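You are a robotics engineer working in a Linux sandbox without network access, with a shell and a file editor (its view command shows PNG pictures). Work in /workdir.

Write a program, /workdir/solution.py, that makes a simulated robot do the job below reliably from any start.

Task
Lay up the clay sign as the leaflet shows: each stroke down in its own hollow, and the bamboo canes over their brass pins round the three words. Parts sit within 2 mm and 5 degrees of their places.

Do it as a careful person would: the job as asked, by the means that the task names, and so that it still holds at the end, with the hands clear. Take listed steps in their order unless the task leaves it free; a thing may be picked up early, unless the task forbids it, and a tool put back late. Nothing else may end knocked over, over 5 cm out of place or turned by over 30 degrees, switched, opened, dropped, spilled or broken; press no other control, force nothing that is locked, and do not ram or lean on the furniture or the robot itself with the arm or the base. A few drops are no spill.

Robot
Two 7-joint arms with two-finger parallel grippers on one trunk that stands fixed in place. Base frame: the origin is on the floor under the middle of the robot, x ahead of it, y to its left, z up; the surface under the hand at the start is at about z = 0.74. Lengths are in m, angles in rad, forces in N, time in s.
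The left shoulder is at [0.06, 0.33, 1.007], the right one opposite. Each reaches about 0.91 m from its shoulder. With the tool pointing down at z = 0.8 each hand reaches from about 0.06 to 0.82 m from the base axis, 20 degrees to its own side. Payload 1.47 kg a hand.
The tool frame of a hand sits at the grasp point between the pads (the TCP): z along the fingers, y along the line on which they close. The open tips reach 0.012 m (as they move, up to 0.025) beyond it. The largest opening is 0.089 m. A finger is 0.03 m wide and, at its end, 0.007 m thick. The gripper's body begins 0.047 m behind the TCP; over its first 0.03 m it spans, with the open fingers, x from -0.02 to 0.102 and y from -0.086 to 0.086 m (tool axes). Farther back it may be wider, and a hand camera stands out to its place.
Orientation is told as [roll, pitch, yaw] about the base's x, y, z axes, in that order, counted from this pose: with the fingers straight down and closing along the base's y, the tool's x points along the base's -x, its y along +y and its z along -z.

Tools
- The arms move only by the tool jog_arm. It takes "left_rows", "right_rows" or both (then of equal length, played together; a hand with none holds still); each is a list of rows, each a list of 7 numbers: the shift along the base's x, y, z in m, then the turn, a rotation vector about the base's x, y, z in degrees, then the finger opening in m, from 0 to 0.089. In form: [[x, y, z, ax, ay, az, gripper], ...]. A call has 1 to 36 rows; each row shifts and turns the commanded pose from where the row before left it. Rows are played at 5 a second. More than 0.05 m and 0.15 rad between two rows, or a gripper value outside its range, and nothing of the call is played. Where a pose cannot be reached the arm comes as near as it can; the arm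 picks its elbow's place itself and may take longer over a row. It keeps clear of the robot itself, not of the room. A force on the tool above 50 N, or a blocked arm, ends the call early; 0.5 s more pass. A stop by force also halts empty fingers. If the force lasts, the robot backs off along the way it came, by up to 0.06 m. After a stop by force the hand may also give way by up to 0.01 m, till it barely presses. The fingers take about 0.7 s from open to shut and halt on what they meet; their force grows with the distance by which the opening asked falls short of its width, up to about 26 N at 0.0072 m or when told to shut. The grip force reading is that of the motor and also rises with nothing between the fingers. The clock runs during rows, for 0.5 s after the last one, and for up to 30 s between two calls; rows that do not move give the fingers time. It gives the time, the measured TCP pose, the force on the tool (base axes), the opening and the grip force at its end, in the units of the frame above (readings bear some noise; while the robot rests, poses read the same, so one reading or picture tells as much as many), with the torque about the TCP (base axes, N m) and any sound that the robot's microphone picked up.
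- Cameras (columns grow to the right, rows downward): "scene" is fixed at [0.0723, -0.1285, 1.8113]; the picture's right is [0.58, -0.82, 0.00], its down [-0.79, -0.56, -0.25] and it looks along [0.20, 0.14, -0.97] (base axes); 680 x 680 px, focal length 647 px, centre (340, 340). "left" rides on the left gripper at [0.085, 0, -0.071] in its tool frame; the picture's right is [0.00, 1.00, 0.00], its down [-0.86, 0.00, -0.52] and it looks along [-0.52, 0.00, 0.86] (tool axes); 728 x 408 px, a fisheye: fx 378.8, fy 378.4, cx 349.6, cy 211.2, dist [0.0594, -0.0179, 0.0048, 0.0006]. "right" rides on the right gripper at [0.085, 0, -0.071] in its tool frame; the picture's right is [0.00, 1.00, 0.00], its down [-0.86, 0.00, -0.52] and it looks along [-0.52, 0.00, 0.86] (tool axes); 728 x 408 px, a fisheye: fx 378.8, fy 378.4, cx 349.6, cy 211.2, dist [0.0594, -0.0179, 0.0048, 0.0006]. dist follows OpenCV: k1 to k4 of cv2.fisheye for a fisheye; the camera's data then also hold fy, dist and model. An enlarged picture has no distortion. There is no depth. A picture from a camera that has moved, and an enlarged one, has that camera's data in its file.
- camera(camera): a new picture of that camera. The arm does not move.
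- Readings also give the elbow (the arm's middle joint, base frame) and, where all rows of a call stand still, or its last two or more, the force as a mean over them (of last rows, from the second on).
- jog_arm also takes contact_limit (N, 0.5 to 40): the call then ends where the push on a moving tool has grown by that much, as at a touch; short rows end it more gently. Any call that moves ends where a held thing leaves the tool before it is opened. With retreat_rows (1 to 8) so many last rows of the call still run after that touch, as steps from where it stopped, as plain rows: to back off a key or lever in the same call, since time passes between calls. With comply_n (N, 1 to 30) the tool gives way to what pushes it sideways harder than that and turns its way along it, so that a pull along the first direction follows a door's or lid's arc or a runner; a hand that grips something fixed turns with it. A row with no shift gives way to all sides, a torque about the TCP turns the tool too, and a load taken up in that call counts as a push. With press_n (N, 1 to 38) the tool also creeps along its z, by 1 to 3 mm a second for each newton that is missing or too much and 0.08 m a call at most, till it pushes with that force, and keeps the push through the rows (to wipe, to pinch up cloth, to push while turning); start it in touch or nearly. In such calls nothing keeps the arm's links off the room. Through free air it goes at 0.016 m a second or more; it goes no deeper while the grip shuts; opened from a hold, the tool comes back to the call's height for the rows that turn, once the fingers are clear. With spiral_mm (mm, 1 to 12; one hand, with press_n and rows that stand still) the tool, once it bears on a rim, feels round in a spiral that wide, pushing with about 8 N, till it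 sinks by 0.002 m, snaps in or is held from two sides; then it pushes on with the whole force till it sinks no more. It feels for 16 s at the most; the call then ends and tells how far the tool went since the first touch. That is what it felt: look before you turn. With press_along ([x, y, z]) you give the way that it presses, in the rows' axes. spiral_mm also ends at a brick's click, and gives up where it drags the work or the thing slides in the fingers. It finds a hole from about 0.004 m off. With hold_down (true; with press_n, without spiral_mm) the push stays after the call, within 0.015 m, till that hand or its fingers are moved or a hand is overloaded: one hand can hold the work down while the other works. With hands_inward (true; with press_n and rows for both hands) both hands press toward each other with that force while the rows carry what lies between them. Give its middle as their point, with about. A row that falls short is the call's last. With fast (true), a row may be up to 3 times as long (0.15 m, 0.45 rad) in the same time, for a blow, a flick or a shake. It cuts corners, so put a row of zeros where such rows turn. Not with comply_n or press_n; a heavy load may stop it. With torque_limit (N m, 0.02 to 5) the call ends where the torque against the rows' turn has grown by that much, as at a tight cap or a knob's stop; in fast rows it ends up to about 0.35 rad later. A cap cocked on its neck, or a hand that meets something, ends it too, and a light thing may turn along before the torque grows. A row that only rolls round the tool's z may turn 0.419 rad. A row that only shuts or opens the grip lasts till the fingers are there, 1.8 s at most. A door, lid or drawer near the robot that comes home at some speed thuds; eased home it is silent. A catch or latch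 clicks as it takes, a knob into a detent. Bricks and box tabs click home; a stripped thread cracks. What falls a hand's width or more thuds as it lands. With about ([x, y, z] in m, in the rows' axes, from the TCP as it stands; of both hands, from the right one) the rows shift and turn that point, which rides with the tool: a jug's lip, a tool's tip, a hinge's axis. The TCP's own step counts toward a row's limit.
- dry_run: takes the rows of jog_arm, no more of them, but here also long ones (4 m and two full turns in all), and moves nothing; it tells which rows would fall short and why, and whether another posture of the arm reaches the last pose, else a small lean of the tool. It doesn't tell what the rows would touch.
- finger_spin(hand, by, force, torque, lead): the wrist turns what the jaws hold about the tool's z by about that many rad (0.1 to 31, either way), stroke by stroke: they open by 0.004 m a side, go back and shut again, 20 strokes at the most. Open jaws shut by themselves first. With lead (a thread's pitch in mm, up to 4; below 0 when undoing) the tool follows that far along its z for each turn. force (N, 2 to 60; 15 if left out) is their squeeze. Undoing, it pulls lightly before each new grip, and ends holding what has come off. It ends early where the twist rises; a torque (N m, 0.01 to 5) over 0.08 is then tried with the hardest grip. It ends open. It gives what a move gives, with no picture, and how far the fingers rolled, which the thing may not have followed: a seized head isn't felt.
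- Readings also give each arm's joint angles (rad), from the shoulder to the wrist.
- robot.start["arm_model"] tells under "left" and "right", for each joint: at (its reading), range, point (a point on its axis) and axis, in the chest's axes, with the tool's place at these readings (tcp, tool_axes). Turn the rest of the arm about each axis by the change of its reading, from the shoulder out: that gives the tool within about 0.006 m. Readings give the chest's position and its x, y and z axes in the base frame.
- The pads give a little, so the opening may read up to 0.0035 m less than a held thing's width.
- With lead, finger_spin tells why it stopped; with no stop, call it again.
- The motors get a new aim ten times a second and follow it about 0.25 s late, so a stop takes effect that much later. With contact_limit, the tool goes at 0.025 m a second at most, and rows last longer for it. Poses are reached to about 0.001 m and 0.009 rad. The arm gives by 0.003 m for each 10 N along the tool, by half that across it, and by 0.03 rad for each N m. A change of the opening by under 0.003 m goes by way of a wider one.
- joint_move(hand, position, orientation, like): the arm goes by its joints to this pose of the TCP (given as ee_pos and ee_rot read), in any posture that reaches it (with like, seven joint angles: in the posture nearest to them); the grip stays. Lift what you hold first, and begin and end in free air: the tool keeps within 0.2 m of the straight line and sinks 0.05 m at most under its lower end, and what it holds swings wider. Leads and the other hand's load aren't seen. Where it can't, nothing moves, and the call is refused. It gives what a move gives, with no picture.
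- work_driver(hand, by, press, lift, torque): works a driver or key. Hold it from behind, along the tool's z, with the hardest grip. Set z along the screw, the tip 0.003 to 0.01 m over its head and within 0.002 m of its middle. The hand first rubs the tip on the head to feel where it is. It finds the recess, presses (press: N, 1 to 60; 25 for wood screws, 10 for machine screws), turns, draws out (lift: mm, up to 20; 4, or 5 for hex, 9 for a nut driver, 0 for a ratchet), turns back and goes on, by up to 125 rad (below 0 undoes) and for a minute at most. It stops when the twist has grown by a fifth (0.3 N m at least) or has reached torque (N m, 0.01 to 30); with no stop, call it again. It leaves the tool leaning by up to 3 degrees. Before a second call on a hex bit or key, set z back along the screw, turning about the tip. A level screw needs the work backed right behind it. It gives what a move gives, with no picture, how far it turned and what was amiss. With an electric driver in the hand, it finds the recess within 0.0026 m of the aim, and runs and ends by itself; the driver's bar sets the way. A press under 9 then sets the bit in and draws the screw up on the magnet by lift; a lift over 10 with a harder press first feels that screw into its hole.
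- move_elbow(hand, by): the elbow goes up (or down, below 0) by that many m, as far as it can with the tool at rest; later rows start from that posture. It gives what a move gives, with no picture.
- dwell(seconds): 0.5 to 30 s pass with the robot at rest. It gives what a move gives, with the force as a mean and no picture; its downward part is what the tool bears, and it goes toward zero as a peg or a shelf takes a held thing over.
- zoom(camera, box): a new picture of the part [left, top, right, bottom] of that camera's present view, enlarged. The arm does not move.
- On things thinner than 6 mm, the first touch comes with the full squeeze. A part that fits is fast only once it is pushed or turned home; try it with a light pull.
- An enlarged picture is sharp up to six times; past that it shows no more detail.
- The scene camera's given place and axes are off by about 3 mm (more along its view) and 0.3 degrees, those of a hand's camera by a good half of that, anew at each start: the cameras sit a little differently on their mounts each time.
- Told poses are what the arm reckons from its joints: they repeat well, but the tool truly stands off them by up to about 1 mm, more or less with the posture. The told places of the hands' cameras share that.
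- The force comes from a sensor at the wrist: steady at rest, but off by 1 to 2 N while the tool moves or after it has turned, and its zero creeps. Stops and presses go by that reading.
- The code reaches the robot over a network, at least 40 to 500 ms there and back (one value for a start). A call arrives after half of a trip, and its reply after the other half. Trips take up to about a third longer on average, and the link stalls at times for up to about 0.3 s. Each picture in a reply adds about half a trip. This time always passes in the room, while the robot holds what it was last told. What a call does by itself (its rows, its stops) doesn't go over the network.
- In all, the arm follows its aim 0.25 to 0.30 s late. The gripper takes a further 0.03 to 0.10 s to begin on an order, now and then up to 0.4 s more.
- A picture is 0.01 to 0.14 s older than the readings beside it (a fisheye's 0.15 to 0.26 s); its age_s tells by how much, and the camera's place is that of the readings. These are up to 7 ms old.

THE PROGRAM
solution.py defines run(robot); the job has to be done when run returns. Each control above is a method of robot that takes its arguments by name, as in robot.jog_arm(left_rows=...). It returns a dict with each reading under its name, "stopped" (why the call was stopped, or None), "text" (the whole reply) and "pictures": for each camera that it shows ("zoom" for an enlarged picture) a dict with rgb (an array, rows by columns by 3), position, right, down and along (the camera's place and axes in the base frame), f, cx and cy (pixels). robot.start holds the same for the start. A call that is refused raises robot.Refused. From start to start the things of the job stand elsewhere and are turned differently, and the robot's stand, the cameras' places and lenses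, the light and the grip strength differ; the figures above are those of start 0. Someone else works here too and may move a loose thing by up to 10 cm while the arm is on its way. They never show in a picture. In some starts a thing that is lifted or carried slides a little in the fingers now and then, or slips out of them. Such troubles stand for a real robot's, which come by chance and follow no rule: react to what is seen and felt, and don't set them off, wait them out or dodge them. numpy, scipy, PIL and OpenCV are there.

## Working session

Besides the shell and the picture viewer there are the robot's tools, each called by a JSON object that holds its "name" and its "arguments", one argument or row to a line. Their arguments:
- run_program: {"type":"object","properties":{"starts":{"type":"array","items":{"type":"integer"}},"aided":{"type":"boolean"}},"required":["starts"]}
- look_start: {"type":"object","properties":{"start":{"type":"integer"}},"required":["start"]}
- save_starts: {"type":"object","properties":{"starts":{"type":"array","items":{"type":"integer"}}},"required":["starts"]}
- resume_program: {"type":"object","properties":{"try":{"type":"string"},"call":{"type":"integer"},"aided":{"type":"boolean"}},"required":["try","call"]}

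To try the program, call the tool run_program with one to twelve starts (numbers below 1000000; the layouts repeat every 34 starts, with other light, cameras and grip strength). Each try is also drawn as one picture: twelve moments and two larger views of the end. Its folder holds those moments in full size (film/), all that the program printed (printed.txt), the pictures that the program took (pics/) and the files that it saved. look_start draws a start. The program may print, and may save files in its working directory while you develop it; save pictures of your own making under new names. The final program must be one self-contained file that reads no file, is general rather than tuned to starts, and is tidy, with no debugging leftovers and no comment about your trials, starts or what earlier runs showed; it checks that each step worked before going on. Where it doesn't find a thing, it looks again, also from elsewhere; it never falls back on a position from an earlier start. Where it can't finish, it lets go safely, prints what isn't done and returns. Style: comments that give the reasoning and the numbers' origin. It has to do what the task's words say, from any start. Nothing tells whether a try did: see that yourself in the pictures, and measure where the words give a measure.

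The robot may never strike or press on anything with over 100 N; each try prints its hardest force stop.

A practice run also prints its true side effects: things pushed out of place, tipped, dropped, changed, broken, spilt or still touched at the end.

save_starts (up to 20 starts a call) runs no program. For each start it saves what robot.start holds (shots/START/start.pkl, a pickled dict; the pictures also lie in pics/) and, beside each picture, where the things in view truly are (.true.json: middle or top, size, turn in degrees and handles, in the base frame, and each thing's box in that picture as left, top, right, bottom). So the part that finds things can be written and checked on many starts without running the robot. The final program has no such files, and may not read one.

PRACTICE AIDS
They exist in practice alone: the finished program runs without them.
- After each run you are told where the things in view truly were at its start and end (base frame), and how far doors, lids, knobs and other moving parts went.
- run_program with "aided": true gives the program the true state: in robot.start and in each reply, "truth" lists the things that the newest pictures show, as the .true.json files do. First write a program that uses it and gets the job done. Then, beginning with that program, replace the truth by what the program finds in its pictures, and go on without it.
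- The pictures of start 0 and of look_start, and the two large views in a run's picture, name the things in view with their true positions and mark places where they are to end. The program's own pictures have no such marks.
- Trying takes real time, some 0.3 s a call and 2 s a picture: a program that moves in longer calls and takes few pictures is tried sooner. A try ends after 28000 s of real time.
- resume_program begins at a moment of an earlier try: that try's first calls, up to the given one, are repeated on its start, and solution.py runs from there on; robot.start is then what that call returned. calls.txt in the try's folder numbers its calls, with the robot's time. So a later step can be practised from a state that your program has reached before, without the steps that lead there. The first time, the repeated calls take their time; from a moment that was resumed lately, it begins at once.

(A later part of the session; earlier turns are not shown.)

```bash
cd /workdir/w; cat src/e_arm.py src/f_bench.py
```

```text
# ---------------------------------------------------------------------------
# The arms
# ---------------------------------------------------------------------------

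DOWNWARD = pose(axes=np.diag([-1, 1, -1]))
# From the arm model: joint 6 is this far behind and beside the TCP, and gets
# this far from the shoulder (0.649 m, less a margin).
WRIST_BEHIND, WRIST_BESIDE, WRIST_REACH = 0.247, 0.076, 0.641
FINGER_HALF, FINGER_THICK = 15.7 * MM, 7.25 * MM
PAD_INSET = 1.1 * MM  # from a finger's edges to its rubber
WIDEST = 0.089
STILL = np.zeros(6)  # a row that doesn't move


class Hitch(Exception):
    """A step did not go as planned; the job lets go, looks again and tries anew."""


def tip_reach(opening):
    """How far the fingertips stand beyond the TCP; they swing forward as they close."""
    return np.interp(opening / MM, (25, 40, 60, 75, 89), (24.7, 23.7, 20.5, 16.8, 12)) * MM


def hand_boxes(opening):
    """Boxes (low and high corner, tool frame) round a hand, measured by the other's camera."""
    gap, tip, half, thick = np.array([opening / 2, tip_reach(opening), FINGER_HALF,
                                      FINGER_THICK]) / MM
    finger = np.array([((-half, gap, -15), (half, gap + thick, tip)),
                       ((-7, gap, -15), (7, gap + 13.5, tip - 9)),  # its back
                       ((-14, gap + 8, -30), (14, gap + 35, -15)),  # its links
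                       ((-14, 0, -47), (14, gap + 50, -30))])
    body = [((-25, -52, -140), (25, 52, -47)),
            ((-57, -45, -260), (45, 45, -80)),   # plug and wrist
            ((25, -15, -100), (110, 15, -65))]   # camera
    return np.vstack([finger, np.sort(finger * (1, -1, 1), axis=1), body]) * MM


def hand_points(opening):
    """Points along the edges of those boxes."""
    lattice = np.indices((9, 9, 9)).reshape(3, -1).T / 8
    lattice = lattice[(lattice % 1 == 0).sum(1) >= 2]
    return np.vstack([low + lattice * (high - low) for low, high in hand_boxes(opening)])


def hand_clearance(tool, opening, points):
    """The distance from a hand to the nearest of some points; below zero if one is inside."""
    low, high = hand_boxes(opening).swapaxes(0, 1)
    local = carry(inverse(tool), points)[:, None]
    beyond = np.maximum(low - local, local - high)
    return (length(np.maximum(beyond, 0)) + np.minimum(beyond.max(2), 0)).min(initial=1.0)


class Arm:
    """One arm with its gripper and camera. `readings` is shared with the other arm."""

    def __init__(self, robot, side, readings):
        self.robot, self.side, self.readings = robot, side, readings
        self.outward = 1 if side == "left" else -1
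        self.shoulder = readings["chest position"] + np.dot(
            readings["arm_model"][side]["point"][0], readings["chest axes"])
        self.opening = min(self.width, WIDEST)
        self.load, self.load_width = None, 0  # the part in the fingers, posed in the tool frame
        self.wood = np.ones(3)
        self.read_tool()
        picture = readings["pictures"][side]
        self.lens = View(picture, inverse(self.tool) @ told_pose(picture))  # in the tool frame

    def read_tool(self):
        axes = Rotation.from_euler("xyz", self.readings[self.side + "_ee_rot"]).as_matrix()
        self.tool = pose(self.readings[self.side + "_ee_pos"], axes) @ DOWNWARD

    @property
    def width(self):
        return self.readings[self.side + "_gripper_width"]

    def unspun(self, tool):
        """The tool rolled so that its camera faces the elbow: both ends of joint 7's range."""
        to_elbow = self.shoulder + 0.25 * Z - carry(tool, -WRIST_BEHIND * Z)
        x, y, _ = to_elbow @ tool[:3, :3]
        return tool @ turn(np.arctan2(y, x) * Z)

    def spin(self, tool):
        """The tool's roll from there, between none and a full turn."""
        return turn_between(self.unspun(tool), tool) @ tool[:3, 2] % (2 * np.pi)

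    def reaches(self, tool):
        """Within reach, off the arm's own column and out of the parked other arm's way."""
        wrist = carry(self.unspun(tool), (WRIST_BESIDE, 0, -WRIST_BEHIND))
        outermost = carry(tool, [(0, 0, 0), (0.09, 0, -0.08)])
        return (length(wrist - self.shoulder) < WRIST_REACH
                and length((outermost - self.shoulder)[:, :2]).min() > 0.15
                and self.outward * tool[1, 3] > -0.22
                and abs(self.spin(tool) - np.pi) < 165 * DEG)

    def effort(self, start, end):
        """A cost for the way between two poses and for ending near joint 7's limit."""
        return (0.3 * length(end[:3, 3] - start[:3, 3])
                + 0.1 * abs(self.spin(end) - self.spin(start))
                + max(abs(self.spin(end) - np.pi) - 135 * DEG, 0))

    def rows(self, targets, step):
        """Rows along straight lines, rolling the way round that joint 7 allows."""
        rows = []
        for start, end in zip([self.tool, *targets], targets):
            shift = end[:3, 3] - start[:3, 3]
            swing = turn_between(self.unspun(start), self.unspun(end))
            roll = self.spin(end) - self.spin(start)
            count = int(max(length(shift) / step, length(swing + roll * start[:3, 2]) / 0.14)) + 1
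            way = [turn(share * swing) @ start @ turn(share * roll * Z)
                   for share in np.linspace(0, 1, count + 1)]
            rows += [np.r_[shift / count, turn_between(*pair) / DEG] for pair in zip(way, way[1:])]
        return rows

    def play(self, rows, **options):
        """Plays the rows; returns why they were stopped, if they were."""
        rows = [np.r_[row, self.opening].tolist() for row in rows]
        for first in range(0, len(rows), 36):
            batch = {self.side + "_rows": rows[first:first + 36]}
            self.readings.update(self.robot.jog_arm(**batch, **options))
            self.read_tool()
            if self.readings["stopped"]:
                if "as much as was asked" not in self.readings["stopped"]: log("STOPPED", self.side, self.readings["stopped"][:150])  # DEV
                return self.readings["stopped"]
        return None

    def move(self, *targets, step=0.04, rest=2):
        """Through free air. The arm lags and creeps, so it rests for some rows at the end."""
        stopped = self.play(self.rows(targets, step) + [STILL] * rest)
        log_posture(self)  # DEV
        if stopped or length(self.tool[:3, 3] - targets[-1][:3, 3]) > 6 * MM:
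            log(show(self.tool), show(targets[-1]), np.array(self.readings[self.side + "_joint angles"]))  # DEV
            raise Hitch(stopped or f"the {self.side} arm fell short")

    def feel(self, *targets, step, force=4):
        """Goes on till something is touched. Returns how far short of the end that was."""
        self.play(self.rows(targets, step), contact_limit=force)
        return (targets[-1][:3, 3] - self.tool[:3, 3]) @ targets[-1][:3, 2]

    @property
    def twisted(self):
        """Rows let the elbow drift aside, and beyond this joint 1 may run out of range."""
        return abs(self.readings[self.side + "_joint angles"][2]) > 0.7

    def straighten(self):
        """Brings the elbow back on top. The hand strays by some 50 mm on the way."""
        x, y, _ = carry(self.tool, -WRIST_BEHIND * Z) - self.shoulder
        heading, roll = self.outward * np.array([-np.arctan2(y, x), np.pi - self.spin(self.tool)])
        with suppress(self.robot.Refused):
            self.readings.update(self.robot.joint_move(
                hand=self.side, position=self.readings[self.side + "_ee_pos"],
                orientation=self.readings[self.side + "_ee_rot"],
                like=[float(heading), 0, 0, 2, 0, 1, float(roll)]))
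            self.read_tool()
        log("straightened", self.side, np.array(self.readings[self.side + "_joint angles"]))  # DEV

    def grip(self, opening):
        self.opening = min(opening, WIDEST)
        self.play([STILL] * 2)

    def view(self, picture):
        return View(picture, self.tool @ self.lens.pose, self.wood).behind(self.screens())

    def screens(self):
        return [Screen(self.tool, Convex(corners(low - 0.5 * MM, high + 0.5 * MM)))
                for low, high in hand_boxes(self.width)[:-2]]

    def picture(self):
        return self.view(self.robot.camera(camera=self.side)["pictures"][self.side])

    def zoom(self, points, margin):
        """An enlarged picture of the points and of `margin` round them."""
        local = carry(inverse(self.tool), points)
        pixels = np.clip(self.lens.project(local), 0, self.lens.size)
        border = margin * self.lens.focal[0] / length(local - self.lens.eye).min()
        half = np.maximum(np.ptp(pixels, axis=0) / 2 + border, 60)  # sixfold at the most
        middle = (pixels.min(0) + pixels.max(0)) / 2
        box = np.clip([middle - half, middle + half], 0, self.lens.size).ravel().tolist()
        return self.view(self.robot.zoom(camera=self.side, box=box)["pictures"]["zoom"])

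    def calibrate(self):
        """Finds how the camera sits on its mount from the edges of the hand's own fingers.

        At 40 mm opening their outline lies 15 mm before the tool's axis and ends 22 mm out.
        """
        self.grip(40 * MM)
        side = self.width / 2 + FINGER_THICK
        edges = [((15 * MM, way * side, z * MM), way * Y, Z)
                 for way in (-1, 1) for z in range(5, 20)]
        edges += [((15 * MM, way * (side - y * MM), 22 * MM), Z, Y)
                  for way in (-1, 1) for y in np.linspace(1.5, 5, 8)]
        edges = [np.array(column) for column in zip(*edges)]
        view = self.zoom(carry(self.tool, edges[0]), 8 * MM)
        view.screens = []
        fit = Fit(partial(finger_gaps, edges), self.tool, [view], 4 * MM, spread=(2 * MM, 0))
        if fit.agreement > 0.6:
            self.lens.pose = inverse(fit.pose) @ view.pose
        log("mount", self.side, show(inverse(self.tool) @ fit.pose), f"{fit.agreement:.2f}")  # DEV
        return fit.agreement > 0.6

# ---------------------------------------------------------------------------
# What is known about the bench
# ---------------------------------------------------------------------------

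TABLE = 0.74  # from the task
BOARD_THICK = 6 * MM  # the work board; parts lie on it, beside it and across its edge


class Part:
    def __init__(self, shape, frame):
        self.shape, self.pose = shape, frame

    @property
    def position(self):
        return self.pose[:3, 3]

    @property
    def points(self):
        return carry(self.pose, self.shape.skin)

    def rest(self, down=-Z):
        """Which of the shape's resting directions points most nearly down."""
        return max(self.shape.rests, key=lambda rest: self.pose[:3, :3] @ rest @ down)

    @property
    def tilt(self):
        return angle(self.pose[:3, :3] @ self.rest(), -Z)

    @property
    def upright(self):
        return self.rest()[2] == -1

    def face_up(self, middle):
        """Takes the face-up one of look-alike poses; what rolled off the board faces outward."""
        up = Z + 0.5 * unit(self.position - middle)
        self.pose = max((self.pose @ twin for twin in self.shape.twins),
                        key=lambda frame: round(frame[:3, 2] @ up, 3))

    def levelled(self, down=-Z):
        """The pose laid flat."""
        return turn(aligning(self.pose[:3, :3] @ self.rest(down), -Z), self.position) @ self.pose


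class Bench:
    def __init__(self):
        self.sign = None
        self.loose = []  # parts posed in the base frame
        self.goals = [Part(shape, home) for shape in SHAPES for home in shape.homes]
        self.laid = []   # those of the goals, posed in the sign's frame, that are reached
        self.spread = np.zeros((0, 3))  # wherever something has lain, there is bench
        self.leaflet = self.leaflet_foot = None

    @property
    def board(self):
        """The height of the work board that the sign lies on."""
        return self.sign[2, 3] - SIGN_BASE

    def parts(self):
        return self.loose + [Part(part.shape, self.sign @ part.pose) for part in self.laid]

    def lacks(self, shape):
        return sum(part.shape is shape for part in self.loose + self.laid) < len(shape.homes)

    def on_sign(self, points):
        return (abs(carry(inverse(self.sign), points)[..., :2]) < SIGN_HALF).all(-1)

    def accept(self, part):
        """Counts a loose part as laid if no point of it is 2 mm from its place."""
        local = inverse(self.sign) @ part.pose
        for goal, twin in product(self.goals, part.shape.twins):
            if goal.shape is part.shape and goal not in self.laid and length(
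                    Part(part.shape, local @ twin).points - goal.points).max() < 2 * MM:
                self.laid.append(goal)
                return True
        return False

    def doubt(self, goal):
        """Counts the part in a place as loose again, which earns it a closer look."""
        self.laid = [part for part in self.laid if part is not goal]
        self.loose.append(Part(goal.shape, self.sign @ goal.pose))

    def obstacles(self, near, without=None, tiles=True):
        """Points on everything low that the fingers could meet about a part."""
        fixed = [at_height(PINS, z) for z in (TILE_TOP, PIN_TOP)]
        if tiles:
            fixed += [RIMS[0], at_height(along_outline(rectangle(SIGN_HALF), 3 * MM)[0], 0)]
        points = np.vstack([carry(self.sign, np.vstack(fixed))]
                           + [part.points for part in self.parts() if part is not without])
        return points[KDTree(near.points).query(points)[0] < 45 * MM]

    def screens(self, subject):
        """What can spoil a part's outline: what hides it, and its own colour behind it."""
        near = KDTree(subject.points)
        others = [part for part in self.parts() if near.query(part.points)[0].min() < 0.08
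                  and length(part.position - subject.position) > 4 * MM]
        return [Screen(part.pose, shell, np.inf if part.shape.colour == subject.shape.colour else 1)
                for part in others for shell in part.shape.shells] + [
                    Screen(pose(), self.leaflet), Screen(self.sign, TILES)]

    def follow_sign(self, view):
        """Brings the sign's pose up to date; tells whether it is about where it was."""
        height = 1 * MM if view.eye[2] < TABLE + 0.25 else 0  # far views misjudge it
        fit = fit_sign(self.sign, [view], 4 * MM, spread=((3 * MM, 3 * MM, height), (0, 0, 0.02)))
        self.last = fit  # DEV
        if fit.agreement > 0.7 and fit.count > 20:
            self.sign = fit.pose
        return self.sign is fit.pose

    def locate_sign(self, view):
        """The same, wherever in the view it is."""
        level = TABLE + BOARD_THICK + SIGN_BASE if self.sign is None else self.sign[2, 3]
        found = search_sign(view, np.array([0.5, 0, level + TILE_TOP]))
        if found is not None:
            flat = turn(aligning(found[:3, 2], Z), found[:3, 3]) @ found
            self.sign = flat if self.sign is None else view.nearer(flat, level - flat[2, 3])
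            log("sign", show(self.sign))  # DEV
        return found is not None

    def measure_leaflet(self, view):
        """Narrows down the room that the leaflet takes by where bare wood shows round its foot.

        It stands behind the sign, leans back by 30 degrees and is 0.27 m high.
        """
        x, y, _ = self.sign[:3, 3]
        front, right, left = self.leaflet_foot or (x + SIGN_HALF[1], y - 0.3, y + 0.3)
        chart = Chart(view, np.array([x + SIGN_HALF[1] + 0.06, y, TABLE]), (0.06, 0.3), 2 * MM)
        white = (colour_score(chart.rgb, "white") > 0) & chart.seen
        across = np.flatnonzero(white.sum(0) > 0.4 * np.maximum(chart.seen.sum(0), 100))
        if len(across) > 8:
            possible = (white | ~chart.seen)[:, across[4:9]].mean(1) > 0.5
            bare = np.flatnonzero(np.convolve(possible, np.ones(5), "same") == 0)
            middle = len(possible) // 2
            low = chart.place((across[0] - 2, bare[bare < middle].max(initial=-2) + 2))
            high = chart.place((0, bare[bare > middle].min(initial=2 * middle + 2) - 2))
            front, right, left = low[0], max(right, low[1]), min(left, high[1])
        self.leaflet_foot = front, right, left
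        log("leaflet", (np.array(self.leaflet_foot) - (x, y, y)) / MM)  # DEV
        self.leaflet = Convex(np.array([(front + back, side, TABLE + up) for side in (right, left)
                                        for back, up in ((0, 0), (0.15, 0.27), (0.25, 0))]))

    def unexplained(self, chart, colour):
        """The patches of a colour that no known part accounts for, the chart's middle first."""
        mask = chart.coloured(colour)
        for part in self.parts():
            if part.shape.colour == colour:
                shadow = fill(chart.shadow(part.shape, part.pose), mask.shape)
                mask &= cv2.dilate(shadow, chart.disc(3 * MM)) == 0
        mask = cv2.morphologyEx(np.uint8(mask), cv2.MORPH_OPEN, chart.disc(1.5 * MM))
        count, labels, stats, middles = cv2.connectedComponentsWithStats(mask)
        thick = labels[cv2.erode(mask, chart.disc(18 * MM)) > 0]  # like a cloth, unlike a part
        order = np.argsort(length(middles - np.array(mask.shape[::-1]) / 2))
        return [labels == label for label in order if label and label not in thick
                and stats[label, cv2.CC_STAT_AREA] * chart.step ** 2 > 90 * MM ** 2]

    def forget_missing(self, chart):
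        """Drops the loose parts whose colour isn't about where it should be."""
        near = {colour: cv2.dilate(np.uint8(chart.coloured(colour)), chart.disc(4 * MM))
                for colour in COLOURS}
        for part in list(self.loose):
            shadow = fill(chart.shadow(part.shape, part.pose), chart.seen.shape) > 0
            seen = shadow & chart.seen
            if seen.sum() > 0.7 * shadow.sum() and near[part.shape.colour][seen].mean() < 0.5:
                log("forgets", part.shape.name, show(part.pose))  # DEV
                self.loose.remove(part)

    def recognise(self, view, points, colour):
        """The part that makes the patch of colour at the points, if any shape fits it."""
        middle = (points.min(0) + points.max(0)) / 2
        if self.on_sign(middle):  # it lies higher, so it is nearer along the line of sight
            middle += (view.eye - middle) * (SIGN_BASE + TILE_TOP) / (view.eye - middle)[2]
        half = length(np.ptp(points, axis=0)) / 2 + 0.03
        chart = Chart(view, middle, half, max(0.7 * MM, half / 170))
        patches = self.unexplained(chart, colour)
        if not patches:
            return None
        best, best_score = None, 1.55  # right shapes get 1.7 or more; buttons and print less
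        blank = chart.seen & ~chart.coloured(colour)
        scores = []  # DEV
        for shape, frame in guesses(chart, patches[0], colour)[:6]:
            fit = fit_part(shape, frame, [view], 3 * MM, spread=((0.02, 0.02, 5 * MM), 0.15))
            shadow = fill(chart.shadow(shape, fit.pose), blank.shape) > 0
            overlap = (shadow & patches[0]).sum() / (patches[0] | shadow & blank).sum()
            # One view tells the distance badly, but the part must rest on something.
            foot = carry(fit.pose, shape.points)[:, 2].min() - self.board
            rest = np.clip(foot, -BOARD_THICK, self.on_sign(middle) * (SIGN_BASE + PART_HEIGHT))
            part = Part(shape, view.nearer(fit.pose, rest - foot))
            part.face_up(self.sign[:3, 3])
            # From afar a bar on its side looks much like an upright one, which is likelier.
            score = fit.agreement + overlap + 0.1 * part.upright
            scores.append((round(score, 2), shape.name, round(fit.agreement, 2), round(angle(part.pose[:3, 2], Z) / DEG)))  # DEV
            if score > best_score:
                best, best_score = part, score
        keep("recognise", best, [view], points=points, colour=colour)  # DEV
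        if best_score < 1.75: log("doubt", colour, middle / MM, *sorted(scores)[::-1][:2], picture_number())  # DEV
        return best

    def notice(self, arm, view):
        """Brings the parts that a wide view shows up to date."""
        view = view.behind([Screen(pose(), self.leaflet)])
        chart = Chart(view, np.r_[self.sign[:2, 3], self.board + 5 * MM], (0.45, 0.65), 1.5 * MM)
        self.forget_missing(chart)
        unseen = cv2.dilate(np.uint8(~chart.seen), chart.disc(3 * MM)) > 0
        for colour in COLOURS:
            for patch in self.unexplained(chart, colour):
                wanted = [shape for shape in SHAPES if shape.colour == colour and self.lacks(shape)]
                points = np.array([chart.place(cell[::-1]) for cell in np.argwhere(patch)])
                steep = angle(view.eye - points.mean(0), Z) < 45 * DEG
                if wanted and steep and not (patch & unseen).any():
                    part = self.recognise(arm.zoom(points, 15 * MM), points, colour)
                    if part and part.shape in wanted:
                        self.loose.append(part)
                        self.spread = np.vstack([self.spread, part.points])
                        log_part("found", part, quiet=True)  # DEV
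```

```bash
cd /workdir/w; cat src/g_plan.py; cat devlog.py
```

```text
# ---------------------------------------------------------------------------
# Choosing grips and places. Costs are rough risks: 1 is worth a detour.
# ---------------------------------------------------------------------------

STANDOFF = 45 * MM   # parts are looked at from, and carried at, this height: a slip is no fall
FINGER_ROOM = 4 * MM   # on each side of a part as the fingers come down
RELEASE = 1.7 * MM     # on each side when letting go among other parts
STEEPEST = 50 * DEG    # no part rests tilted by more, and the hand would meet the bench
DETOUR = 4.0           # the cost of setting a part down on the way and taking it anew

Grip = namedtuple("Grip", "tool width cost")  # the tool's pose in the part's frame


def grips(shape, approach, bare):
    """The ways to close on a shape from a direction, leaving `bare` free beyond the tips."""
    found = []
    pad = FINGER_HALF - PAD_INSET
    for normal in (normal for normal in shape.normals if abs(normal @ approach) < 0.05):
        across = unit(np.cross(normal, approach))
        axes = pose(axes=np.c_[across, np.cross(approach, across), approach])
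        x, y, z = carry(inverse(axes), shape.skin).T
        tip = min(z.max() - bare, z.min() + 25 * MM)
        x, y = x[z < tip - PAD_INSET], y[z < tip - PAD_INSET]
        for middle in np.linspace(x.min() - pad + 4 * MM, x.max() + pad - 4 * MM, 25):
            between = abs(x - middle) < pad
            if not between.any():
                continue
            sides = y[between].min(), y[between].max()
            width = sides[1] - sides[0]
            touched = [x[between & (abs(y - side) < 0.25 * MM)] for side in sides]
            # The pads must press opposite each other, or the part turns as they close;
            # where it widens past their edge, it is held by friction alone.
            opposed = min(map(max, touched)) - max(map(min, touched))
            widening = (np.ptp(y[abs(x - middle) < pad + 4 * MM]) - width) / (4 * MM)
            if opposed < -0.5 * MM or widening > 0.45 or width > 0.07:
                continue
            lever = abs(min(map(max, touched)) - opposed / 2)
            cost = (lever / max(shape.radius, 0.04) + 2 * widening + width / 0.06
                    + 0.5 * max(1 - opposed / (10 * MM), 0)
                    + max(1 - max(map(np.ptp, touched)) / (20 * MM), 0))
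            tool = axes @ pose((middle, np.mean(sides), tip - tip_reach(width)))
            found += [Grip(tool @ turn(roll * Z), width, cost) for roll in (0, np.pi)]
    return sorted(found, key=lambda grip: grip.cost)


def backed(tool, distance=STANDOFF):
    return tool @ pose(-distance * Z)


def raised(frame, height=STANDOFF):
    return pose(height * Z) @ frame


def crowding(clearance):
    """No cost from 4 mm of room upward, and 2 at a touch."""
    return 2 * max(1 - clearance / (4 * MM), 0) ** 2


def feasible(bench, arm, opening, *tools):
    return all(arm.reaches(tool) for tool in tools) and (bench.leaflet is None or all(
        bench.leaflet.clearance(carry(tool, hand_points(opening))) > 8 * MM for tool in tools))


def cheapest(options, extra):
    """The (cost, choice) that is least once the costly extra(choice) has been added."""
    best = np.inf, None
    for cost, choice in sorted(options, key=lambda option: option[0]):
        if cost >= best[0]:
            break
        best = min(best, (cost + extra(choice), choice), key=lambda option: option[0])
    return best


def plan_laying(bench, arm, start, goal, grip):
    """(cost, pose on the sign) for laying a part that is held by this grip."""
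    there = Part(goal.shape, bench.sign @ goal.pose)
    opening = grip.width + 2 * RELEASE

    def cost(home):
        tool = bench.sign @ home @ grip.tool
        if angle(tool[:3, 2], -Z) > 6 * DEG or not feasible(bench, arm, opening, tool, raised(tool)):
            return np.inf
        room = hand_clearance(tool, opening, bench.obstacles(there, start, tiles=False))
        return crowding(room) + arm.effort(start.pose @ grip.tool, tool) if room > 0 else np.inf

    return cheapest([(0, goal.pose @ twin) for twin in goal.shape.twins], cost)


def plan_meeting(bench, shape, holds):
    """(cost, pose in the air) at which both arms, left first, can have their (arm, grip)."""
    left, right = (grip.tool for _, grip in holds)
    across = unit(right[:3, 2] - left[:3, 2])
    ahead = unit(np.cross(left[:3, 2] + right[:3, 2] + 0.01 * left[:3, 0], across))
    facing = inverse(pose(axes=np.c_[ahead, across, np.cross(ahead, across)]))
    bulk = np.vstack([shape.points] + [carry(backed(grip.tool, back), hand_points(grip.width))
                                       for _, grip in holds for back in (0, STANDOFF)])
    ahead_of_robot = max(bench.sign[0, 3] - 0.16, 0.36)  # over the board, in case it slips
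    best = np.inf, None
    for yaw, pitch in product(np.arange(-75, 76, 15) * DEG, np.arange(-180, 180, 30) * DEG):
        frame = pose(ahead_of_robot * X) @ turn(yaw * Z) @ turn(pitch * Y) @ facing
        frame = raised(frame, bench.board + STANDOFF - carry(frame, bulk)[:, 2].min())
        tools = [frame @ grip.tool for _, grip in holds]
        wrists = [carry(tool, -WRIST_BEHIND * Z) for tool in tools]
        if (max(tool[2, 2] for tool in tools) < 0.1 and wrists[0][1] - wrists[1][1] > 0.22
                and all(feasible(bench, arm, grip.width, tool, backed(tool, 2 * STANDOFF))
                        for (arm, grip), tool in zip(holds, tools))):
            cost = (0.3 * abs(yaw) + 3 * (frame[2, 3] - bench.board) + tools[0][2, 2] / 2 + 0.5
                    + sum(arm.effort(tool, tool) for (arm, _), tool in zip(holds, tools)))
            best = min(best, (cost, frame), key=lambda option: option[0])
    return best


def plan_passing(bench, giver, taker, shape, grip):
    """(cost, the taker's grip, pose in the air) for taking a held part over from its top."""
    given = carry(grip.tool, hand_points(grip.width + 2 * FINGER_ROOM))
    given = np.vstack([given, carry(grip.tool, hand_points(grip.width))])
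    for other in grips(shape, -Z, shape.bare):
        # The taker's camera must not have to look through the giver's fingers.
        hidden = (carry(grip.tool, tip_reach(0) * Z) - other.tool[:3, 3]) @ other.tool[:3, 0] > 0
        if not hidden and all(hand_clearance(other.tool, other.width + room, given) > 2 * MM
                              for room in (0, 2 * FINGER_ROOM)):
            cost, frame = plan_meeting(bench, shape, [(giver, grip), (taker, other)][::giver.outward])
            if frame is not None:
                room = hand_clearance(other.tool, other.width, given)
                return cost + other.cost + crowding(room), other, frame
    return np.inf, None, None


def leaning(grip, rest, shape):
    """The grip with the hand leant over, to reach farther or to keep off the leaflet."""
    floor = (shape.points @ rest).max() - 2 * MM
    for pitch, roll in product(np.arange(-30, 31, 7.5) * DEG, np.arange(-20, 21, 5) * DEG):
        tool = grip.tool @ turn((roll, pitch, 0), (tip_reach(grip.width) - 3 * MM) * Z)
        sunk = max((carry(tool, hand_points(grip.width)) @ rest).max() - floor, 0)
        yield Grip(pose(-sunk * rest) @ tool, grip.width,
                   grip.cost + 2 * abs(pitch) + 8 * abs(roll) + sunk / (4 * MM))


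def plan_pick(bench, arms, part, goal, chance):
    """The (arm, grip) to take a part with; chance() varies the choice after failures."""
    lying = part.pose
    obstacles = bench.obstacles(part, without=part)

    def options(candidates):
        return [(grip.cost + arm.effort(arm.tool, lying @ grip.tool) + chance(), (arm, grip))
                for grip in candidates for arm in arms if arm.reaches(lying @ grip.tool)]

    def taking(choice):
        arm, grip = choice
        tool, opening = lying @ grip.tool, grip.width + 2 * FINGER_ROOM
        if angle(tool[:3, 2], -Z) > STEEPEST or not feasible(bench, arm, opening, tool,
                                                             backed(tool), raised(tool)):
            return np.inf
        return crowding(hand_clearance(tool, opening, obstacles))

    def taking_on(choice):
        (arm, grip), cost = choice, taking(choice)
        if cost == np.inf:
            return cost
        if part.upright:
            return cost + min(plan_laying(bench, arm, part, goal, grip)[0], DETOUR)
        return cost + min(plan_passing(bench, arm, arms[arm is arms[0]], part.shape, grip)[0],
                          3 * DETOUR)

    square = grips(part.shape, part.rest(), part.shape.bare if part.upright else 2 * MM)
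    choice = cheapest(options(square), taking_on)[1]
    if choice is None:
        by_heading = {tuple(grip.tool[:3, 0].round(2)): grip for grip in square[::-1]}
        choice = cheapest(options(leant for grip in by_heading.values()
                                  for leant in leaning(grip, part.rest(), part.shape)), taking)[1]
    if choice is None:
        raise Hitch("neither hand can reach it")
    return choice


def plan_spot(bench, arm, next_arms):
    """A pose on the board for the held part, with room round it and in reach of a next arm."""
    step, corner, size = 4 * MM, np.array([0, -0.8]), (400, 250)

    def cells(points):
        return np.clip((points[..., :2] - corner) / step, 0, np.array(size[::-1]) - 1)

    def area(points):
        return fill([cv2.convexHull(np.float32(cells(points)))], size)

    plate = carry(bench.sign, at_height(rectangle(SIGN_HALF), 0))
    free = area(np.vstack([bench.spread, plate]))
    free[:, int(cells(plate)[:, 0].max()):] = 0  # the board ends close behind the sign
    for points in [plate] + [part.points for part in bench.loose]:
        free &= ~area(points)
    room = cv2.distanceTransform(free, cv2.DIST_L2, 3) * step
    spots = at_height(np.argwhere(room[::3, ::3] > 0.01)[:, ::-1] * 3 * step + corner, 0)

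    shape = arm.load.shape
    flat = pose(axes=Part(shape, arm.tool @ arm.load.pose).levelled(down=arm.tool[:3, 2])[:3, :3])
    flat = raised(flat, bench.board - carry(flat, shape.points)[:, 2].min())
    options = []
    for yaw in np.arange(-180, 180, 15) * DEG:
        frame = turn(yaw * Z) @ flat
        covered = cells(spots[:, None] + carry(frame, shape.skin[::23])).astype(int)
        least = room[covered[..., 1], covered[..., 0]].min(1)
        costs = (10 * np.maximum(1 - least / 0.035, 0) ** 2 + 0.1 * abs(yaw)
                 + 3 * length((spots - bench.sign[:3, 3])[:, :2]))
        options += [(cost, pose(spot) @ frame) for cost, spot in zip(costs, spots)]

    def reach(frame):
        tool = frame @ inverse(arm.load.pose)
        if not feasible(bench, arm, arm.width + 2 * FINGER_ROOM, tool, raised(tool)):
            return np.inf
        above = pose(frame[:3, 3] + 0.1 * Z) @ turn(np.pi * Z) @ DOWNWARD
        return 0 if any(other.reaches(above) for other in next_arms) else 2 * DETOUR

    return cheapest(options, reach)[1]

import pickle, time
np.set_printoptions(suppress=True, linewidth=250, precision=1, legacy='1.25')
DEVS = dict(n=0, kept=[], truth=[], worst=0.9)
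class Shown(np.ndarray):
    def __str__(s): return '[' + ' '.join(f'{v:.1f}'.replace('-0.0', '0').removesuffix('.0') for v in s) + ']'
def show(T): return np.r_[T[:3,3]*1000, Rotation.from_matrix(T[:3,:3]).as_euler('xyz', degrees=True)].view(Shown)
def moved(arm, frame):
    new = inverse(arm.tool) @ frame
    return np.r_[(new - arm.load.pose)[:3, 3] / MM, turn_between(arm.load.pose, new) / DEG].view(Shown)
def log(*a):
    if 'job' in DEVS: print(f"{DEVS['job'].arms[0].readings['time']:.0f}", *a, file=DEVS['log'], flush=True)
def picture_number(): return f"#{DEVS['n']}"
def SKIP(goal):
    if ONLY is None: return False
    if 'only' not in DEVS: DEVS['only'] = ONLY(DEVS['job'])
    return not any(o in goal.shape.name for o in DEVS['only'])
def log_posture(arm):
    q = np.array(arm.readings[arm.side + '_joint angles'])
    if max(abs(q[2]), abs(q[4])) > DEVS['worst'] + 0.3 or abs(q[6]) > 2.95:
        DEVS['worst'] = max(abs(q[2]), abs(q[4]), DEVS['worst']); log('posture', arm.side, q.view(Shown), show(arm.tool @ DOWNWARD), f'spin {arm.spin(arm.tool) / DEG:.0f}')
def begin(robot, job):
    import builtins
    DEVS['job'] = job; DEVS['t'] = time.time(); DEVS['log'] = open('log.txt', 'w'); DEVS['track'] = []
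    def pr(*a, **k):
        if k: return builtins.print(*a, **k)
        builtins.print(*[str(x)[:130] for x in a]); log('!!!', *a)
        DEVS['hitches'] = DEVS.get('hitches', 0) + 1
        if DEVS['hitches'] == 14: raise RuntimeError('too many hitches')
    globals()['print'] = pr
    class R:
        Refused = robot.Refused
        def __getattr__(s, k):
            f = getattr(robot, k)
            def g(**kw):
                r = f(**kw)
                if k in ('camera', 'zoom'):
                    DEVS['n'] += 1
                    if r.get('truth'): DEVS['truth'] = r['truth']
                DEVS['track'].append((k, kw, {a: b for a, b in r.items() if a not in ('pictures', 'truth')}))
                if 'sound' in r['text'] or 'thud' in r['text']: log('SOUND', [l for l in r['text'].split('\n') if 'sound' in l or 'thud' in l])
                return r
            return g
    for arm in job.arms: arm.robot = R()
    old = Arm.view
    def view(self, picture):
        v = old(self, picture); v.meta = ({k: picture[k] for k in picture if k != 'rgb'}, v.pose, self.wood, self.tool, self.width, DEVS['n']); return v
    Arm.view = view
def log_part(tag, part, quiet=False):
    P = carry(part.pose, part.shape.points); lo, hi = part.shape.points.min(0), part.shape.points.max(0); c = carry(part.pose, (lo + hi) / 2)
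    T = [t for t in DEVS['truth'] if part.shape.colour in t['name']]
    err = ''
    if T:
        t = min(T, key=lambda t: length(t['centre'] - c)); e = (c - t['centre']) / MM
        if length(e) < 30: err = f"err {e.view(Shown)} tilt {t['tilt']}"
    if not quiet or not part.upright: log(tag, part.shape.name if quiet else '', show(part.pose), err, picture_number())
def true_offset(part):
    lo, hi = part.shape.points.min(0), part.shape.points.max(0); c = carry(part.pose, (lo + hi) / 2)
    T = [t for t in DEVS['truth'] if part.shape.colour in t['name']]
    if T:
        t = min(T, key=lambda t: length(t['centre'] - c))
        if length(t['centre'] - c) < 0.03: return t, t['centre'] - c
    return None, None
def true_slide(arm):
    t, e = true_offset(Part(arm.load.shape, arm.tool @ arm.load.pose))
    return f"true {(e @ arm.tool[:3, :3] / MM).view(Shown)} tilt {t['tilt']}" if t else ''
def keep(tag, part, views, **more):
    job = DEVS.get('job')
    if job: DEVS['kept'].append(dict(tag=tag, shape=part and part.shape.name, pose=part and part.pose, views=[(v.meta, [(s.pose, s.solid.points, s.depth) for s in v.screens]) for v in views], sign=job.bench.sign,
        parts=[(p.shape.name, p.pose) for p in job.bench.parts()], hands=[(a.tool, a.width) for a in job.arms], time=job.arms[0].readings['time'], truth=DEVS['truth'], **more))
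def finish():
    pickle.dump(DEVS['kept'], open('kept.pkl', 'wb')); pickle.dump(DEVS['track'], open('track.pkl', 'wb'))
    DEVS['hitches'] = 99; print('real', round(time.time() - DEVS['t']), 'cpu', round(time.process_time()), 'pictures', DEVS['n'])
```

```bash
cd /workdir/w; cat src/h_job.py
```

```text
# ---------------------------------------------------------------------------
# The job
# ---------------------------------------------------------------------------

LOOKOUT = 0.38  # height of the TCP over the table for wide views; it clears the leaflet
QUARTERS = np.arange(4) * np.pi / 2
TRIES = 10      # for each part; a detour or a second look counts as one


class Job:
    def __init__(self, robot):
        readings = dict(robot.start)
        self.arms = [Arm(robot, side, readings) for side in ("left", "right")]
        self.bench = Bench()

    def other(self, arm):
        return self.arms[arm is self.arms[0]]

    # Getting about

    def travel(self, arm, target, alone=True):
        """Goes to a pose in free air; low down, hand and load turn only well before the leaflet."""
        if alone:
            self.park(self.other(arm))
            if arm.twisted and not arm.load:
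                self.park(arm)
        front, right, left = self.bench.leaflet_foot or (np.inf, 0, 0)
        sweep = length(arm.load.points[:, :2]).max() if arm.load else 0
        way = [target]
        if length(arm.tool[:3, 3] - target[:3, 3]) + 0.1 * length(
                turn_between(arm.tool, target)) > 0.04:
            way = [arm.tool.copy(), target.copy(), target]
            if min(stop[2, 3] for stop in way) > TABLE + 0.31:
                front = np.inf
            for stop in way[:2]:
                if stop[0, 3] > front:  # beside the leaflet: keep off its side as well
                    stop[1, 3] += 0.03 * np.sign(stop[1, 3] - (right + left) / 2)
                # Nearer than 0.3 m stand the arms' own columns.
                stop[0, 3] = max(min(stop[0, 3], front - max(0.06, sweep)), 0.3)
        arm.move(*way)

    def park(self, arm):
        """Raises a hand before and outside its shoulder, with its camera ahead or aside."""
        place = arm.shoulder + (0.26, 0.1 * arm.outward, -0.02)
        if length(arm.tool[:3, 3] - place) > 0.01:
            spin = np.clip(arm.spin(arm.tool), 0.5 * np.pi, 1.5 * np.pi)
            self.travel(arm, arm.unspun(pose(place) @ DOWNWARD) @ turn(spin * Z), alone=False)
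            if arm.twisted:
                arm.straighten()

    def look_out(self, point, headings, height=LOOKOUT):
        """Brings the handiest camera over a point, facing one of the headings: (arm, view)."""
        options = []
        for arm, heading, back in product(self.arms, headings, np.arange(0, 0.5, 0.02)):
            # The camera is 85 mm behind the TCP and sees best 19 degrees ahead of itself.
            ahead = (height + 0.07) * np.tan(19 * DEG) - 0.085
            tool = pose((*point[:2], TABLE + height)) @ turn(heading * Z) @ pose(-ahead * X)
            tool = pose(back * unit((0.4, 0, TABLE + height) - tool[:3, 3])) @ tool @ DOWNWARD
            if not self.other(arm).load and feasible(self.bench, arm, arm.width, tool):
                options.append((20 * back + arm.effort(arm.tool, tool)
                                - 3 * arm.outward * tool[1, 3], (arm, tool)))
        if not options:
            raise Hitch("no camera can get there")
        arm, tool = min(options, key=lambda option: option[0])[1]
        if not arm.load:
            arm.opening = 10 * MM  # nearly shut, the fingers hide least
        self.travel(arm, tool)
        view = arm.picture()
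        keep("wide", None, [view])  # DEV
        return arm, view

    def aside(self, arm, tool):
        """A pose some 80 mm from `tool` for a second angle of view, or else `tool` itself."""
        other = self.other(arm)
        hand = carry(other.tool, hand_points(other.width))
        for x, y in ((-30, 80), (-30, -80), (30, 80), (30, -80), (-60, 0), (60, 0)):
            stop = tool @ pose((x * MM, y * MM, 0))
            stop = raised(stop, max(tool[2, 3] - stop[2, 3], 0))
            if (feasible(self.bench, arm, arm.opening, stop)
                    and hand_clearance(stop, arm.opening, hand) > 15 * MM):
                return stop
        return tool

    # Finding things

    def find_sign(self):
        """Looks for the sign where it last was, then all over the bench."""
        places = [] if self.bench.sign is None else [self.bench.sign[:2, 3]]
        for place in places + list(product((0.55, 0.35, 0.7), (0.1, -0.25, 0.4))):
            if self.bench.locate_sign(self.look_out(place, [0, np.pi])[1]):
                return
        raise Hitch("the sign is not to be found")

    def search(self, shapes, near=None):
        """Looks about till none of these shapes is missing: near a point, then everywhere."""
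        x, y, _ = self.bench.sign[:3, 3]
        lookouts = [] if near is None else [(near, QUARTERS)]
        # Before and on either side of the sign; then farther out, and from other sides.
        lookouts += [((x - 0.18, y), [np.pi])]
        lookouts += [((x + ahead, y + side * aside), [side * heading * DEG])
                     for ahead, aside, heading in ((0, 0.34, -90), (0, 0.15, 180), (-0.15, 0.4, 90),
                                                   (0.2, 0.36, 0), (-0.25, 0.15, -90),
                                                   (0.05, 0.48, 90))
                     for side in (1, -1)]
        for point, headings in lookouts:
            arm, view = self.look_out(point, headings)
            if not self.bench.follow_sign(view):
                self.bench.locate_sign(view)
            self.bench.notice(arm, view)
            log("lacks", [s.name for s in shapes if self.bench.lacks(s)][:4], picture_number())  # DEV
            if not any(map(self.bench.lacks, shapes)):
                return

    def inspect(self, arm, part, tool, giver=None):
        """Measures a part from beside `tool` and then from `tool`; tells whether it is there.

        The second view is last so that little time passes before the grip.
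        """
        bench = self.bench
        screens = bench.screens(part) + (giver.screens() if giver else [])
        if giver:
            arm.move(self.aside(arm, tool))
        else:
            self.travel(arm, self.aside(arm, tool))
        views = [arm.zoom(part.points, 12 * MM).behind(screens)]
        arm.move(tool, rest=3)
        views.append(arm.zoom(part.points, 12 * MM).behind(screens))
        measure = partial(fit_part, part.shape, views=views, slack=0.3 * MM)
        rolled = [part.pose @ turn(roll * part.shape.chord) for roll in QUARTERS[1:]]
        rolled = [frame for frame in rolled if Part(part.shape, frame).tilt < STEEPEST]
        fit = min((measure(frame, reach=8 * MM, spread=(0.01, 0.1))
                   for frame in [part.pose] + ([] if giver else rolled)), key=lambda fit: fit.misfit)
        free = fit  # DEV
        if not giver:  # unless the pictures speak against it, it lies flat
            flat = measure(Part(part.shape, fit.pose).levelled(), reach=1.5 * MM,
                           spread=(0.01, (0, 0, 0.1)))
            fit = flat if flat.misfit < fit.misfit + 1 else fit
        was = part.position  # DEV
        part.pose = fit.pose
        if not giver:
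            part.face_up(bench.sign[:3, 3])
        log_part(f"inspect {fit.agreement:.2f} free {free.misfit:.1f}/{Part(part.shape, free.pose).tilt / DEG:.1f} flat {0 if giver else flat.misfit:.1f} by {length(was - part.position) / MM:.0f}", part)  # DEV
        keep("inspect", part, views)  # DEV
        return fit.agreement > 0.65

    # Handling

    def close_on(self, arm, shape, grip, tool):
        """Goes in from the standoff and shuts the fingers on a part."""
        for target, step in ((backed(tool, 14 * MM), 5 * MM), (tool, 2 * MM)):
            if arm.feel(target, step=step) > 3.5 * MM:
                raise Hitch("something is in the fingers' way")
        arm.grip(0)
        log(f"closed {arm.width / MM:.1f} of {grip.width / MM:.1f}", show(inverse(tool) @ arm.tool))  # DEV
        if not -4.5 * MM < arm.width - grip.width < 2.5 * MM:  # the pads give by up to 3.5 mm
            arm.grip(max(arm.width, grip.width) + 2 * FINGER_ROOM)
            raise Hitch("the fingers missed it")
        # The pads centre and square the part, but keep the tool's error in their own plane.
        error = inverse(arm.tool) @ tool
        error = pose(error[:3, 3] * (1, 0, 1)) @ turn(turn_between(pose(), error) * Y)
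        arm.load, arm.load_width = Part(shape, error @ inverse(grip.tool)), grip.width

    def pick(self, part, goal, failures):
        """Takes a loose part up and returns the arm, or None if it is in its place after all.

        Each closer look may change the best grip.
        """
        def plan():
            return plan_pick(self.bench, self.arms, part, goal, partial(
                np.random.default_rng(failures).uniform, 0, 0.4 * failures))

        arm, grip = plan()
        for _ in range(4):
            looking = arm
            arm.opening = grip.width + 2 * FINGER_ROOM
            if not self.inspect(arm, part, backed(part.pose @ grip.tool)):
                raise Hitch("it isn't where it was")
            if (self.bench.on_sign(part.position)
                    and self.bench.follow_sign(arm.zoom(part.points, 40 * MM))
                    and self.bench.accept(part)):
                log("accepted")  # DEV
                return None
            arm, grip = plan()
            tool = part.pose @ grip.tool
            log("plan", arm.side, f"w{grip.width / MM:.1f} c{grip.cost:.2f} spin{arm.spin(tool) / DEG:.0f}", show(grip.tool @ DOWNWARD))  # DEV
            if (arm is looking and length(backed(tool)[:3, 3] - arm.tool[:3, 3]) < 15 * MM
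                    and length(turn_between(arm.tool, tool)) < 8 * DEG):
                break
        else:
            raise Hitch("no steady view of it")
        arm.opening = grip.width + 2 * FINGER_ROOM
        self.close_on(arm, part.shape, grip, tool)
        self.bench.loose.remove(part)
        arm.move(raised(arm.tool, STANDOFF + part.shape.droop), step=15 * MM, rest=0)
        return arm

    def held_grip(self, arm):
        if arm.width < arm.load_width - 5 * MM:
            raise Hitch("it slipped out of the fingers")
        return Grip(inverse(arm.load.pose), arm.load_width, 0)

    def let_go(self, arm, room):
        arm.load = None
        arm.grip(arm.load_width + 2 * room)
        arm.move(backed(arm.tool, 12 * MM), backed(arm.tool), step=12 * MM, rest=0)

    def pass_over(self, giver):
        """Turns a part face up: the other hand takes it from its top. Returns who holds it."""
        taker, shape = self.other(giver), giver.load.shape
        _, grip, frame = plan_passing(self.bench, giver, taker, shape, self.held_grip(giver))
        if grip is None:
            return giver
        meeting = frame @ inverse(giver.load.pose)
        log("meeting", show(frame), show(grip.tool @ DOWNWARD), giver.spin(meeting) / DEG, taker.spin(frame @ grip.tool) / DEG)  # DEV
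        giver.move(raised(giver.tool, max(meeting[2, 3] - giver.tool[2, 3], 0)), rest=0)
        self.travel(giver, meeting)
        taker.opening = grip.width + 2 * FINGER_ROOM
        self.travel(taker, backed(frame @ grip.tool, 3 * STANDOFF), alone=False)
        part = Part(shape, giver.tool @ giver.load.pose)
        try:
            if not self.inspect(taker, part, backed(frame @ grip.tool), giver):
                raise Hitch("it has moved in the fingers")
            self.close_on(taker, shape, grip, part.pose @ grip.tool)
            self.let_go(giver, FINGER_ROOM)
        finally:
            empty = taker if giver.load else giver
            empty.move(backed(empty.tool, 2 * STANDOFF), rest=0)
        return taker

    def set_down(self, arm, goal):
        """Puts the held part on a free spot from which it can be taken to its goal."""
        above = pose(carry(self.bench.sign, goal.position) + STANDOFF * Z) @ turn(np.pi * Z)
        next_arms = [each for each in self.arms if each.reaches(above @ DOWNWARD)]
        frame = plan_spot(self.bench, arm, next_arms or self.arms)
        if frame is None:
            raise Hitch("there is no room to set it down")
        log("set down at", show(frame))  # DEV
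        self.travel(arm, raised(frame @ inverse(arm.load.pose), STANDOFF + arm.load.shape.droop))
        self.lower(arm)

    def lower(self, arm):
        """Lowers the held part till it touches, and lets go."""
        drop = carry(arm.tool, arm.load.points)[:, 2].min() - self.bench.board
        down = raised(arm.tool, -drop)
        if arm.feel(raised(down, 6 * MM), step=5 * MM) < 3 * MM:
            arm.feel(raised(down, -10 * MM), step=1.5 * MM, force=3)
        self.bench.loose.append(Part(arm.load.shape, arm.tool @ arm.load.pose))
        self.let_go(arm, FINGER_ROOM)

    # Laying a part

    def sight(self, arm):
        """Measures the sign and the held part; tells whether the sign is where it was.

        Both are in one picture, so the errors of the arm and of the camera's
        mount cancel. In the fingers' shadow edges are vague, and one picture
        tells little about distance, so only a clear slide is believed.
        """
        self.held_grip(arm)
        shape, bench = arm.load.shape, self.bench
        view = arm.zoom(carry(arm.tool, [(15 * MM, 0, tip_reach(0))]),
                        np.clip(shape.radius + 30 * MM, 60 * MM, 100 * MM))
        if not bench.follow_sign(view):
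            log("no sign", bench.last.agreement, bench.last.count, picture_number()); keep("sight", None, [view])  # DEV
            return False
        held = Part(shape, arm.tool @ arm.load.pose)
        measure = partial(fit_part, shape, views=[view.behind(bench.screens(held))],
                          axes=arm.tool[:3, :3], blur=0.15 * MM)
        still = measure(held.pose, reach=1.5 * MM, spread=((1 * MM, 0.3 * MM, 0), (0, 0, 0.02)))
        slid = min((measure(pose(ahead * MM * arm.tool[:3, 0]) @ held.pose, reach=3 * MM,
                            spread=((2 * MM, 0.3 * MM, 1 * MM), (0, 0.05, 0.02)))
                    for ahead in (0, 3, -3, 6, -6)), key=lambda fit: fit.misfit)
        fit = slid if slid.misfit < 0.5 * still.misfit - 1 else still
        log(f"sight s{bench.last.agreement:.2f}/{bench.last.count} p{fit.agreement:.2f}/{fit.count} {still.misfit:.1f} {slid.misfit:.1f}{' SLID' if fit is slid else ''} moved", moved(arm, fit.pose), true_slide(arm), picture_number())  # DEV
        keep("sight", Part(shape, fit.pose), [view.behind(bench.screens(held))], prior=held.pose)  # DEV
        if fit.agreement > 0.5:
            arm.load.pose = inverse(arm.tool) @ fit.pose
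        return True

    def tap(self, arm, home, ahead):
        """Lowers the held part to its home, aiming so far ahead; tells whether it went in."""
        shape = arm.load.shape
        seated = self.bench.sign @ home @ inverse(arm.load.pose) @ pose(ahead * X)
        if angle(seated[:3, 2], -Z) > 8 * DEG:
            raise Hitch("it has swivelled in the fingers")
        # Each move ends some 0.4 mm off; the last one makes up for that before the entry.
        arm.move(raised(seated, shape.entry + 12 * MM), raised(seated, shape.entry + 7 * MM),
                 step=8 * MM, rest=1)
        short = arm.feel(raised(seated, shape.entry + 3 * MM), raised(seated, -2 * MM),
                         step=1.5 * MM, force=6) - 2 * MM
        log(f"tap {ahead / MM:.1f} short {short / MM:.1f}", show(inverse(seated) @ arm.tool))  # DEV
        if short < 2.5 * MM:
            return True
        # It rests on the rim or pins, or 2 mm into their rounding: that tells how low it hangs.
        lower = short - np.clip(short, shape.entry - 2 * MM, shape.entry + 0.3 * MM)
        arm.load.pose = pose(np.clip(lower, 0, 5 * MM) * Z) @ arm.load.pose
        return False

    def insert(self, arm, home):
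        """Gets the held part into its hollow or onto its pins; False if the sign has moved.

        Play and rounded edges take up 1.5 mm. The pads centre the part, so after a miss
        it is sought along them, and without rubbing, which would drag the sign.
        """
        gripped = arm.load.pose
        for ahead in (0, 0, None, 1.5 * MM, -1.5 * MM):
            if not self.sight(arm):
                return False
            if ahead is None:  # in case the pictures mislead
                ahead, arm.load.pose = 0, gripped
            hover = arm.tool
            if self.tap(arm, home, ahead):
                return True
            arm.move(raised(arm.tool, hover[2, 3] - arm.tool[2, 3]), step=10 * MM)
        raise Hitch("it doesn't go in")

    def in_place(self, view, goal):
        """Whether a view shows a part down in its place, no point of it 1.8 mm off.

        The view is oblique, so a part that rides on a rim or pin seems far off.
        """
        there = Part(goal.shape, self.bench.sign @ goal.pose)
        view = view.behind(self.bench.screens(there))
        fit = fit_part(goal.shape, there.pose, [view], 3 * MM,
                       spread=((3 * MM, 3 * MM, 0), (0, 0, 3 * MM / goal.shape.radius)))
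        gap = level_gap(there.pose, fit.pose, goal.shape.points)
        if gap > 1.3 * MM or fit.agreement < 0.7 or view.focal[0] > 500: log(f"in place? {goal.shape.name} p{fit.agreement:.2f}/{fit.count} gap {gap / MM:.1f}", picture_number())  # DEV
        keep("seated", Part(goal.shape, fit.pose), [view], prior=there.pose)  # DEV
        return fit.agreement > 0.5 and gap < 1.8 * MM

    def lay(self, arm, goal):
        """Takes the held part to its place if this grip allows; tells whether it did."""
        bench = self.bench
        for _ in range(3):
            held = Part(goal.shape, arm.tool @ arm.load.pose)
            home = plan_laying(bench, arm, held, goal, self.held_grip(arm))[1]
            if home is None:
                return False
            seated = bench.sign @ home @ inverse(arm.load.pose)
            self.travel(arm, raised(seated, 30 * MM + goal.shape.droop))
            if self.insert(arm, home):
                break
            arm.move(raised(arm.tool), rest=0)
            self.find_sign()
        else:
            raise Hitch("the sign can't be made out under it")
        self.let_go(arm, RELEASE)
        arm.move(self.aside(arm, arm.tool))
        view = arm.zoom(carry(bench.sign, goal.points), 30 * MM)
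        if not (bench.follow_sign(view) and self.in_place(view, goal)):
            bench.doubt(goal)
            raise Hitch("it doesn't seem to lie right")
        bench.laid.append(goal)
        return True

    # The whole

    def attempt(self, goal, failures):
        """One go at bringing a part nearer to its goal."""
        bench = self.bench
        there = carry(bench.sign, goal.position)
        parts = [part for part in bench.loose if part.shape is goal.shape]
        part = min(parts, key=lambda part: length(part.position - there))
        log("=====", goal.shape.name, f"try {failures}")  # DEV
        try:
            arm = self.pick(part, goal, failures)
        finally:
            if part in bench.loose:
                bench.loose.remove(part)
        if arm and not part.upright:
            arm = self.pass_over(arm)
        if arm and not self.lay(arm, goal):
            self.set_down(arm, goal)

    def free_hands(self, goal):
        """Backs the hands off and sets down what they hold."""
        for arm in self.arms:
            low = self.bench.board + STANDOFF + 0.03 - arm.tool[2, 3]
            if low > 0:
                arm.play(arm.rows([backed(arm.tool, low)], 15 * MM))
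            if arm.load and arm.width < arm.load_width - 5 * MM:
                arm.load = None
        for arm in self.arms:
            if arm.load:
                self.set_down(arm, goal)

    def bring(self, goal):
        """Tries to get one part into its place."""
        failures, lost_at = 0, None
        for _ in range(TRIES):
            try:
                self.free_hands(goal)
                if self.bench.lacks(goal.shape):
                    self.search([goal.shape], near=lost_at)
                if not any(part.shape is goal.shape for part in self.bench.loose):
                    return
                self.attempt(goal, failures)
            except Hitch as hitch:
                print(f"{goal.shape.name}: {hitch}; looking again")
                lost_at = min((arm.tool[:3, 3] for arm in self.arms), key=lambda place: place[2])
                failures += 1
            if goal in self.bench.laid:
                return

    def check(self):
        """Looks at the whole sign once more; what isn't in its place is no longer laid."""
        bench = self.bench
        arm, view = self.look_out(bench.sign[:3, 3], [0, np.pi], height=0.22)
        if not (bench.follow_sign(view) or bench.locate_sign(view)):
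            raise Hitch("the sign can't be made out")
        view = arm.zoom(carry(bench.sign, at_height(rectangle(SIGN_HALF), 0)), 5 * MM)
        bench.follow_sign(view)
        for goal in bench.laid:
            if not self.in_place(view, goal):
                bench.doubt(goal)

    def work(self):
        for arm in self.arms:
            arm.straighten()
            view = arm.picture()
            arm.wood = wood_colour(Chart(view, np.array([0.5, 0, TABLE]), 0.4, 4 * MM))
            arm.calibrate()
            if self.bench.sign is None:
                self.bench.locate_sign(arm.picture())
        if self.bench.sign is None:
            self.find_sign()
        self.bench.measure_leaflet(self.look_out(self.bench.sign[:3, 3] + 0.05 * X, [0])[1])
        self.search(SHAPES)
        for _ in range(3):
            for goal in self.bench.goals:
                if SKIP(goal): continue  # DEV
                if goal not in self.bench.laid:
                    self.bring(goal)
            if not self.bench.laid: break  # DEV
            self.check()
            if all(goal in self.bench.laid or SKIP(goal) for goal in self.bench.goals): break  # DEV
            if len(self.bench.laid) == len(self.bench.goals):
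                break


def run(robot):
    job = Job(robot)
    begin(robot, job)  # DEV
    try:
        job.work()
    except (Hitch, robot.Refused) as trouble:
        print(f"Stopped: {trouble}")
    finally:  # DEV
        finish()  # DEV
    for arm in job.arms:
        job.park(arm)
    missing = [goal.shape.name for goal in job.bench.goals if goal not in job.bench.laid]
    missing = [goal.shape.name for goal in job.bench.goals if goal not in job.bench.laid and not SKIP(goal)]  # DEV
    print("Not in place: " + ", ".join(missing) if missing else "The sign is laid up.")
```

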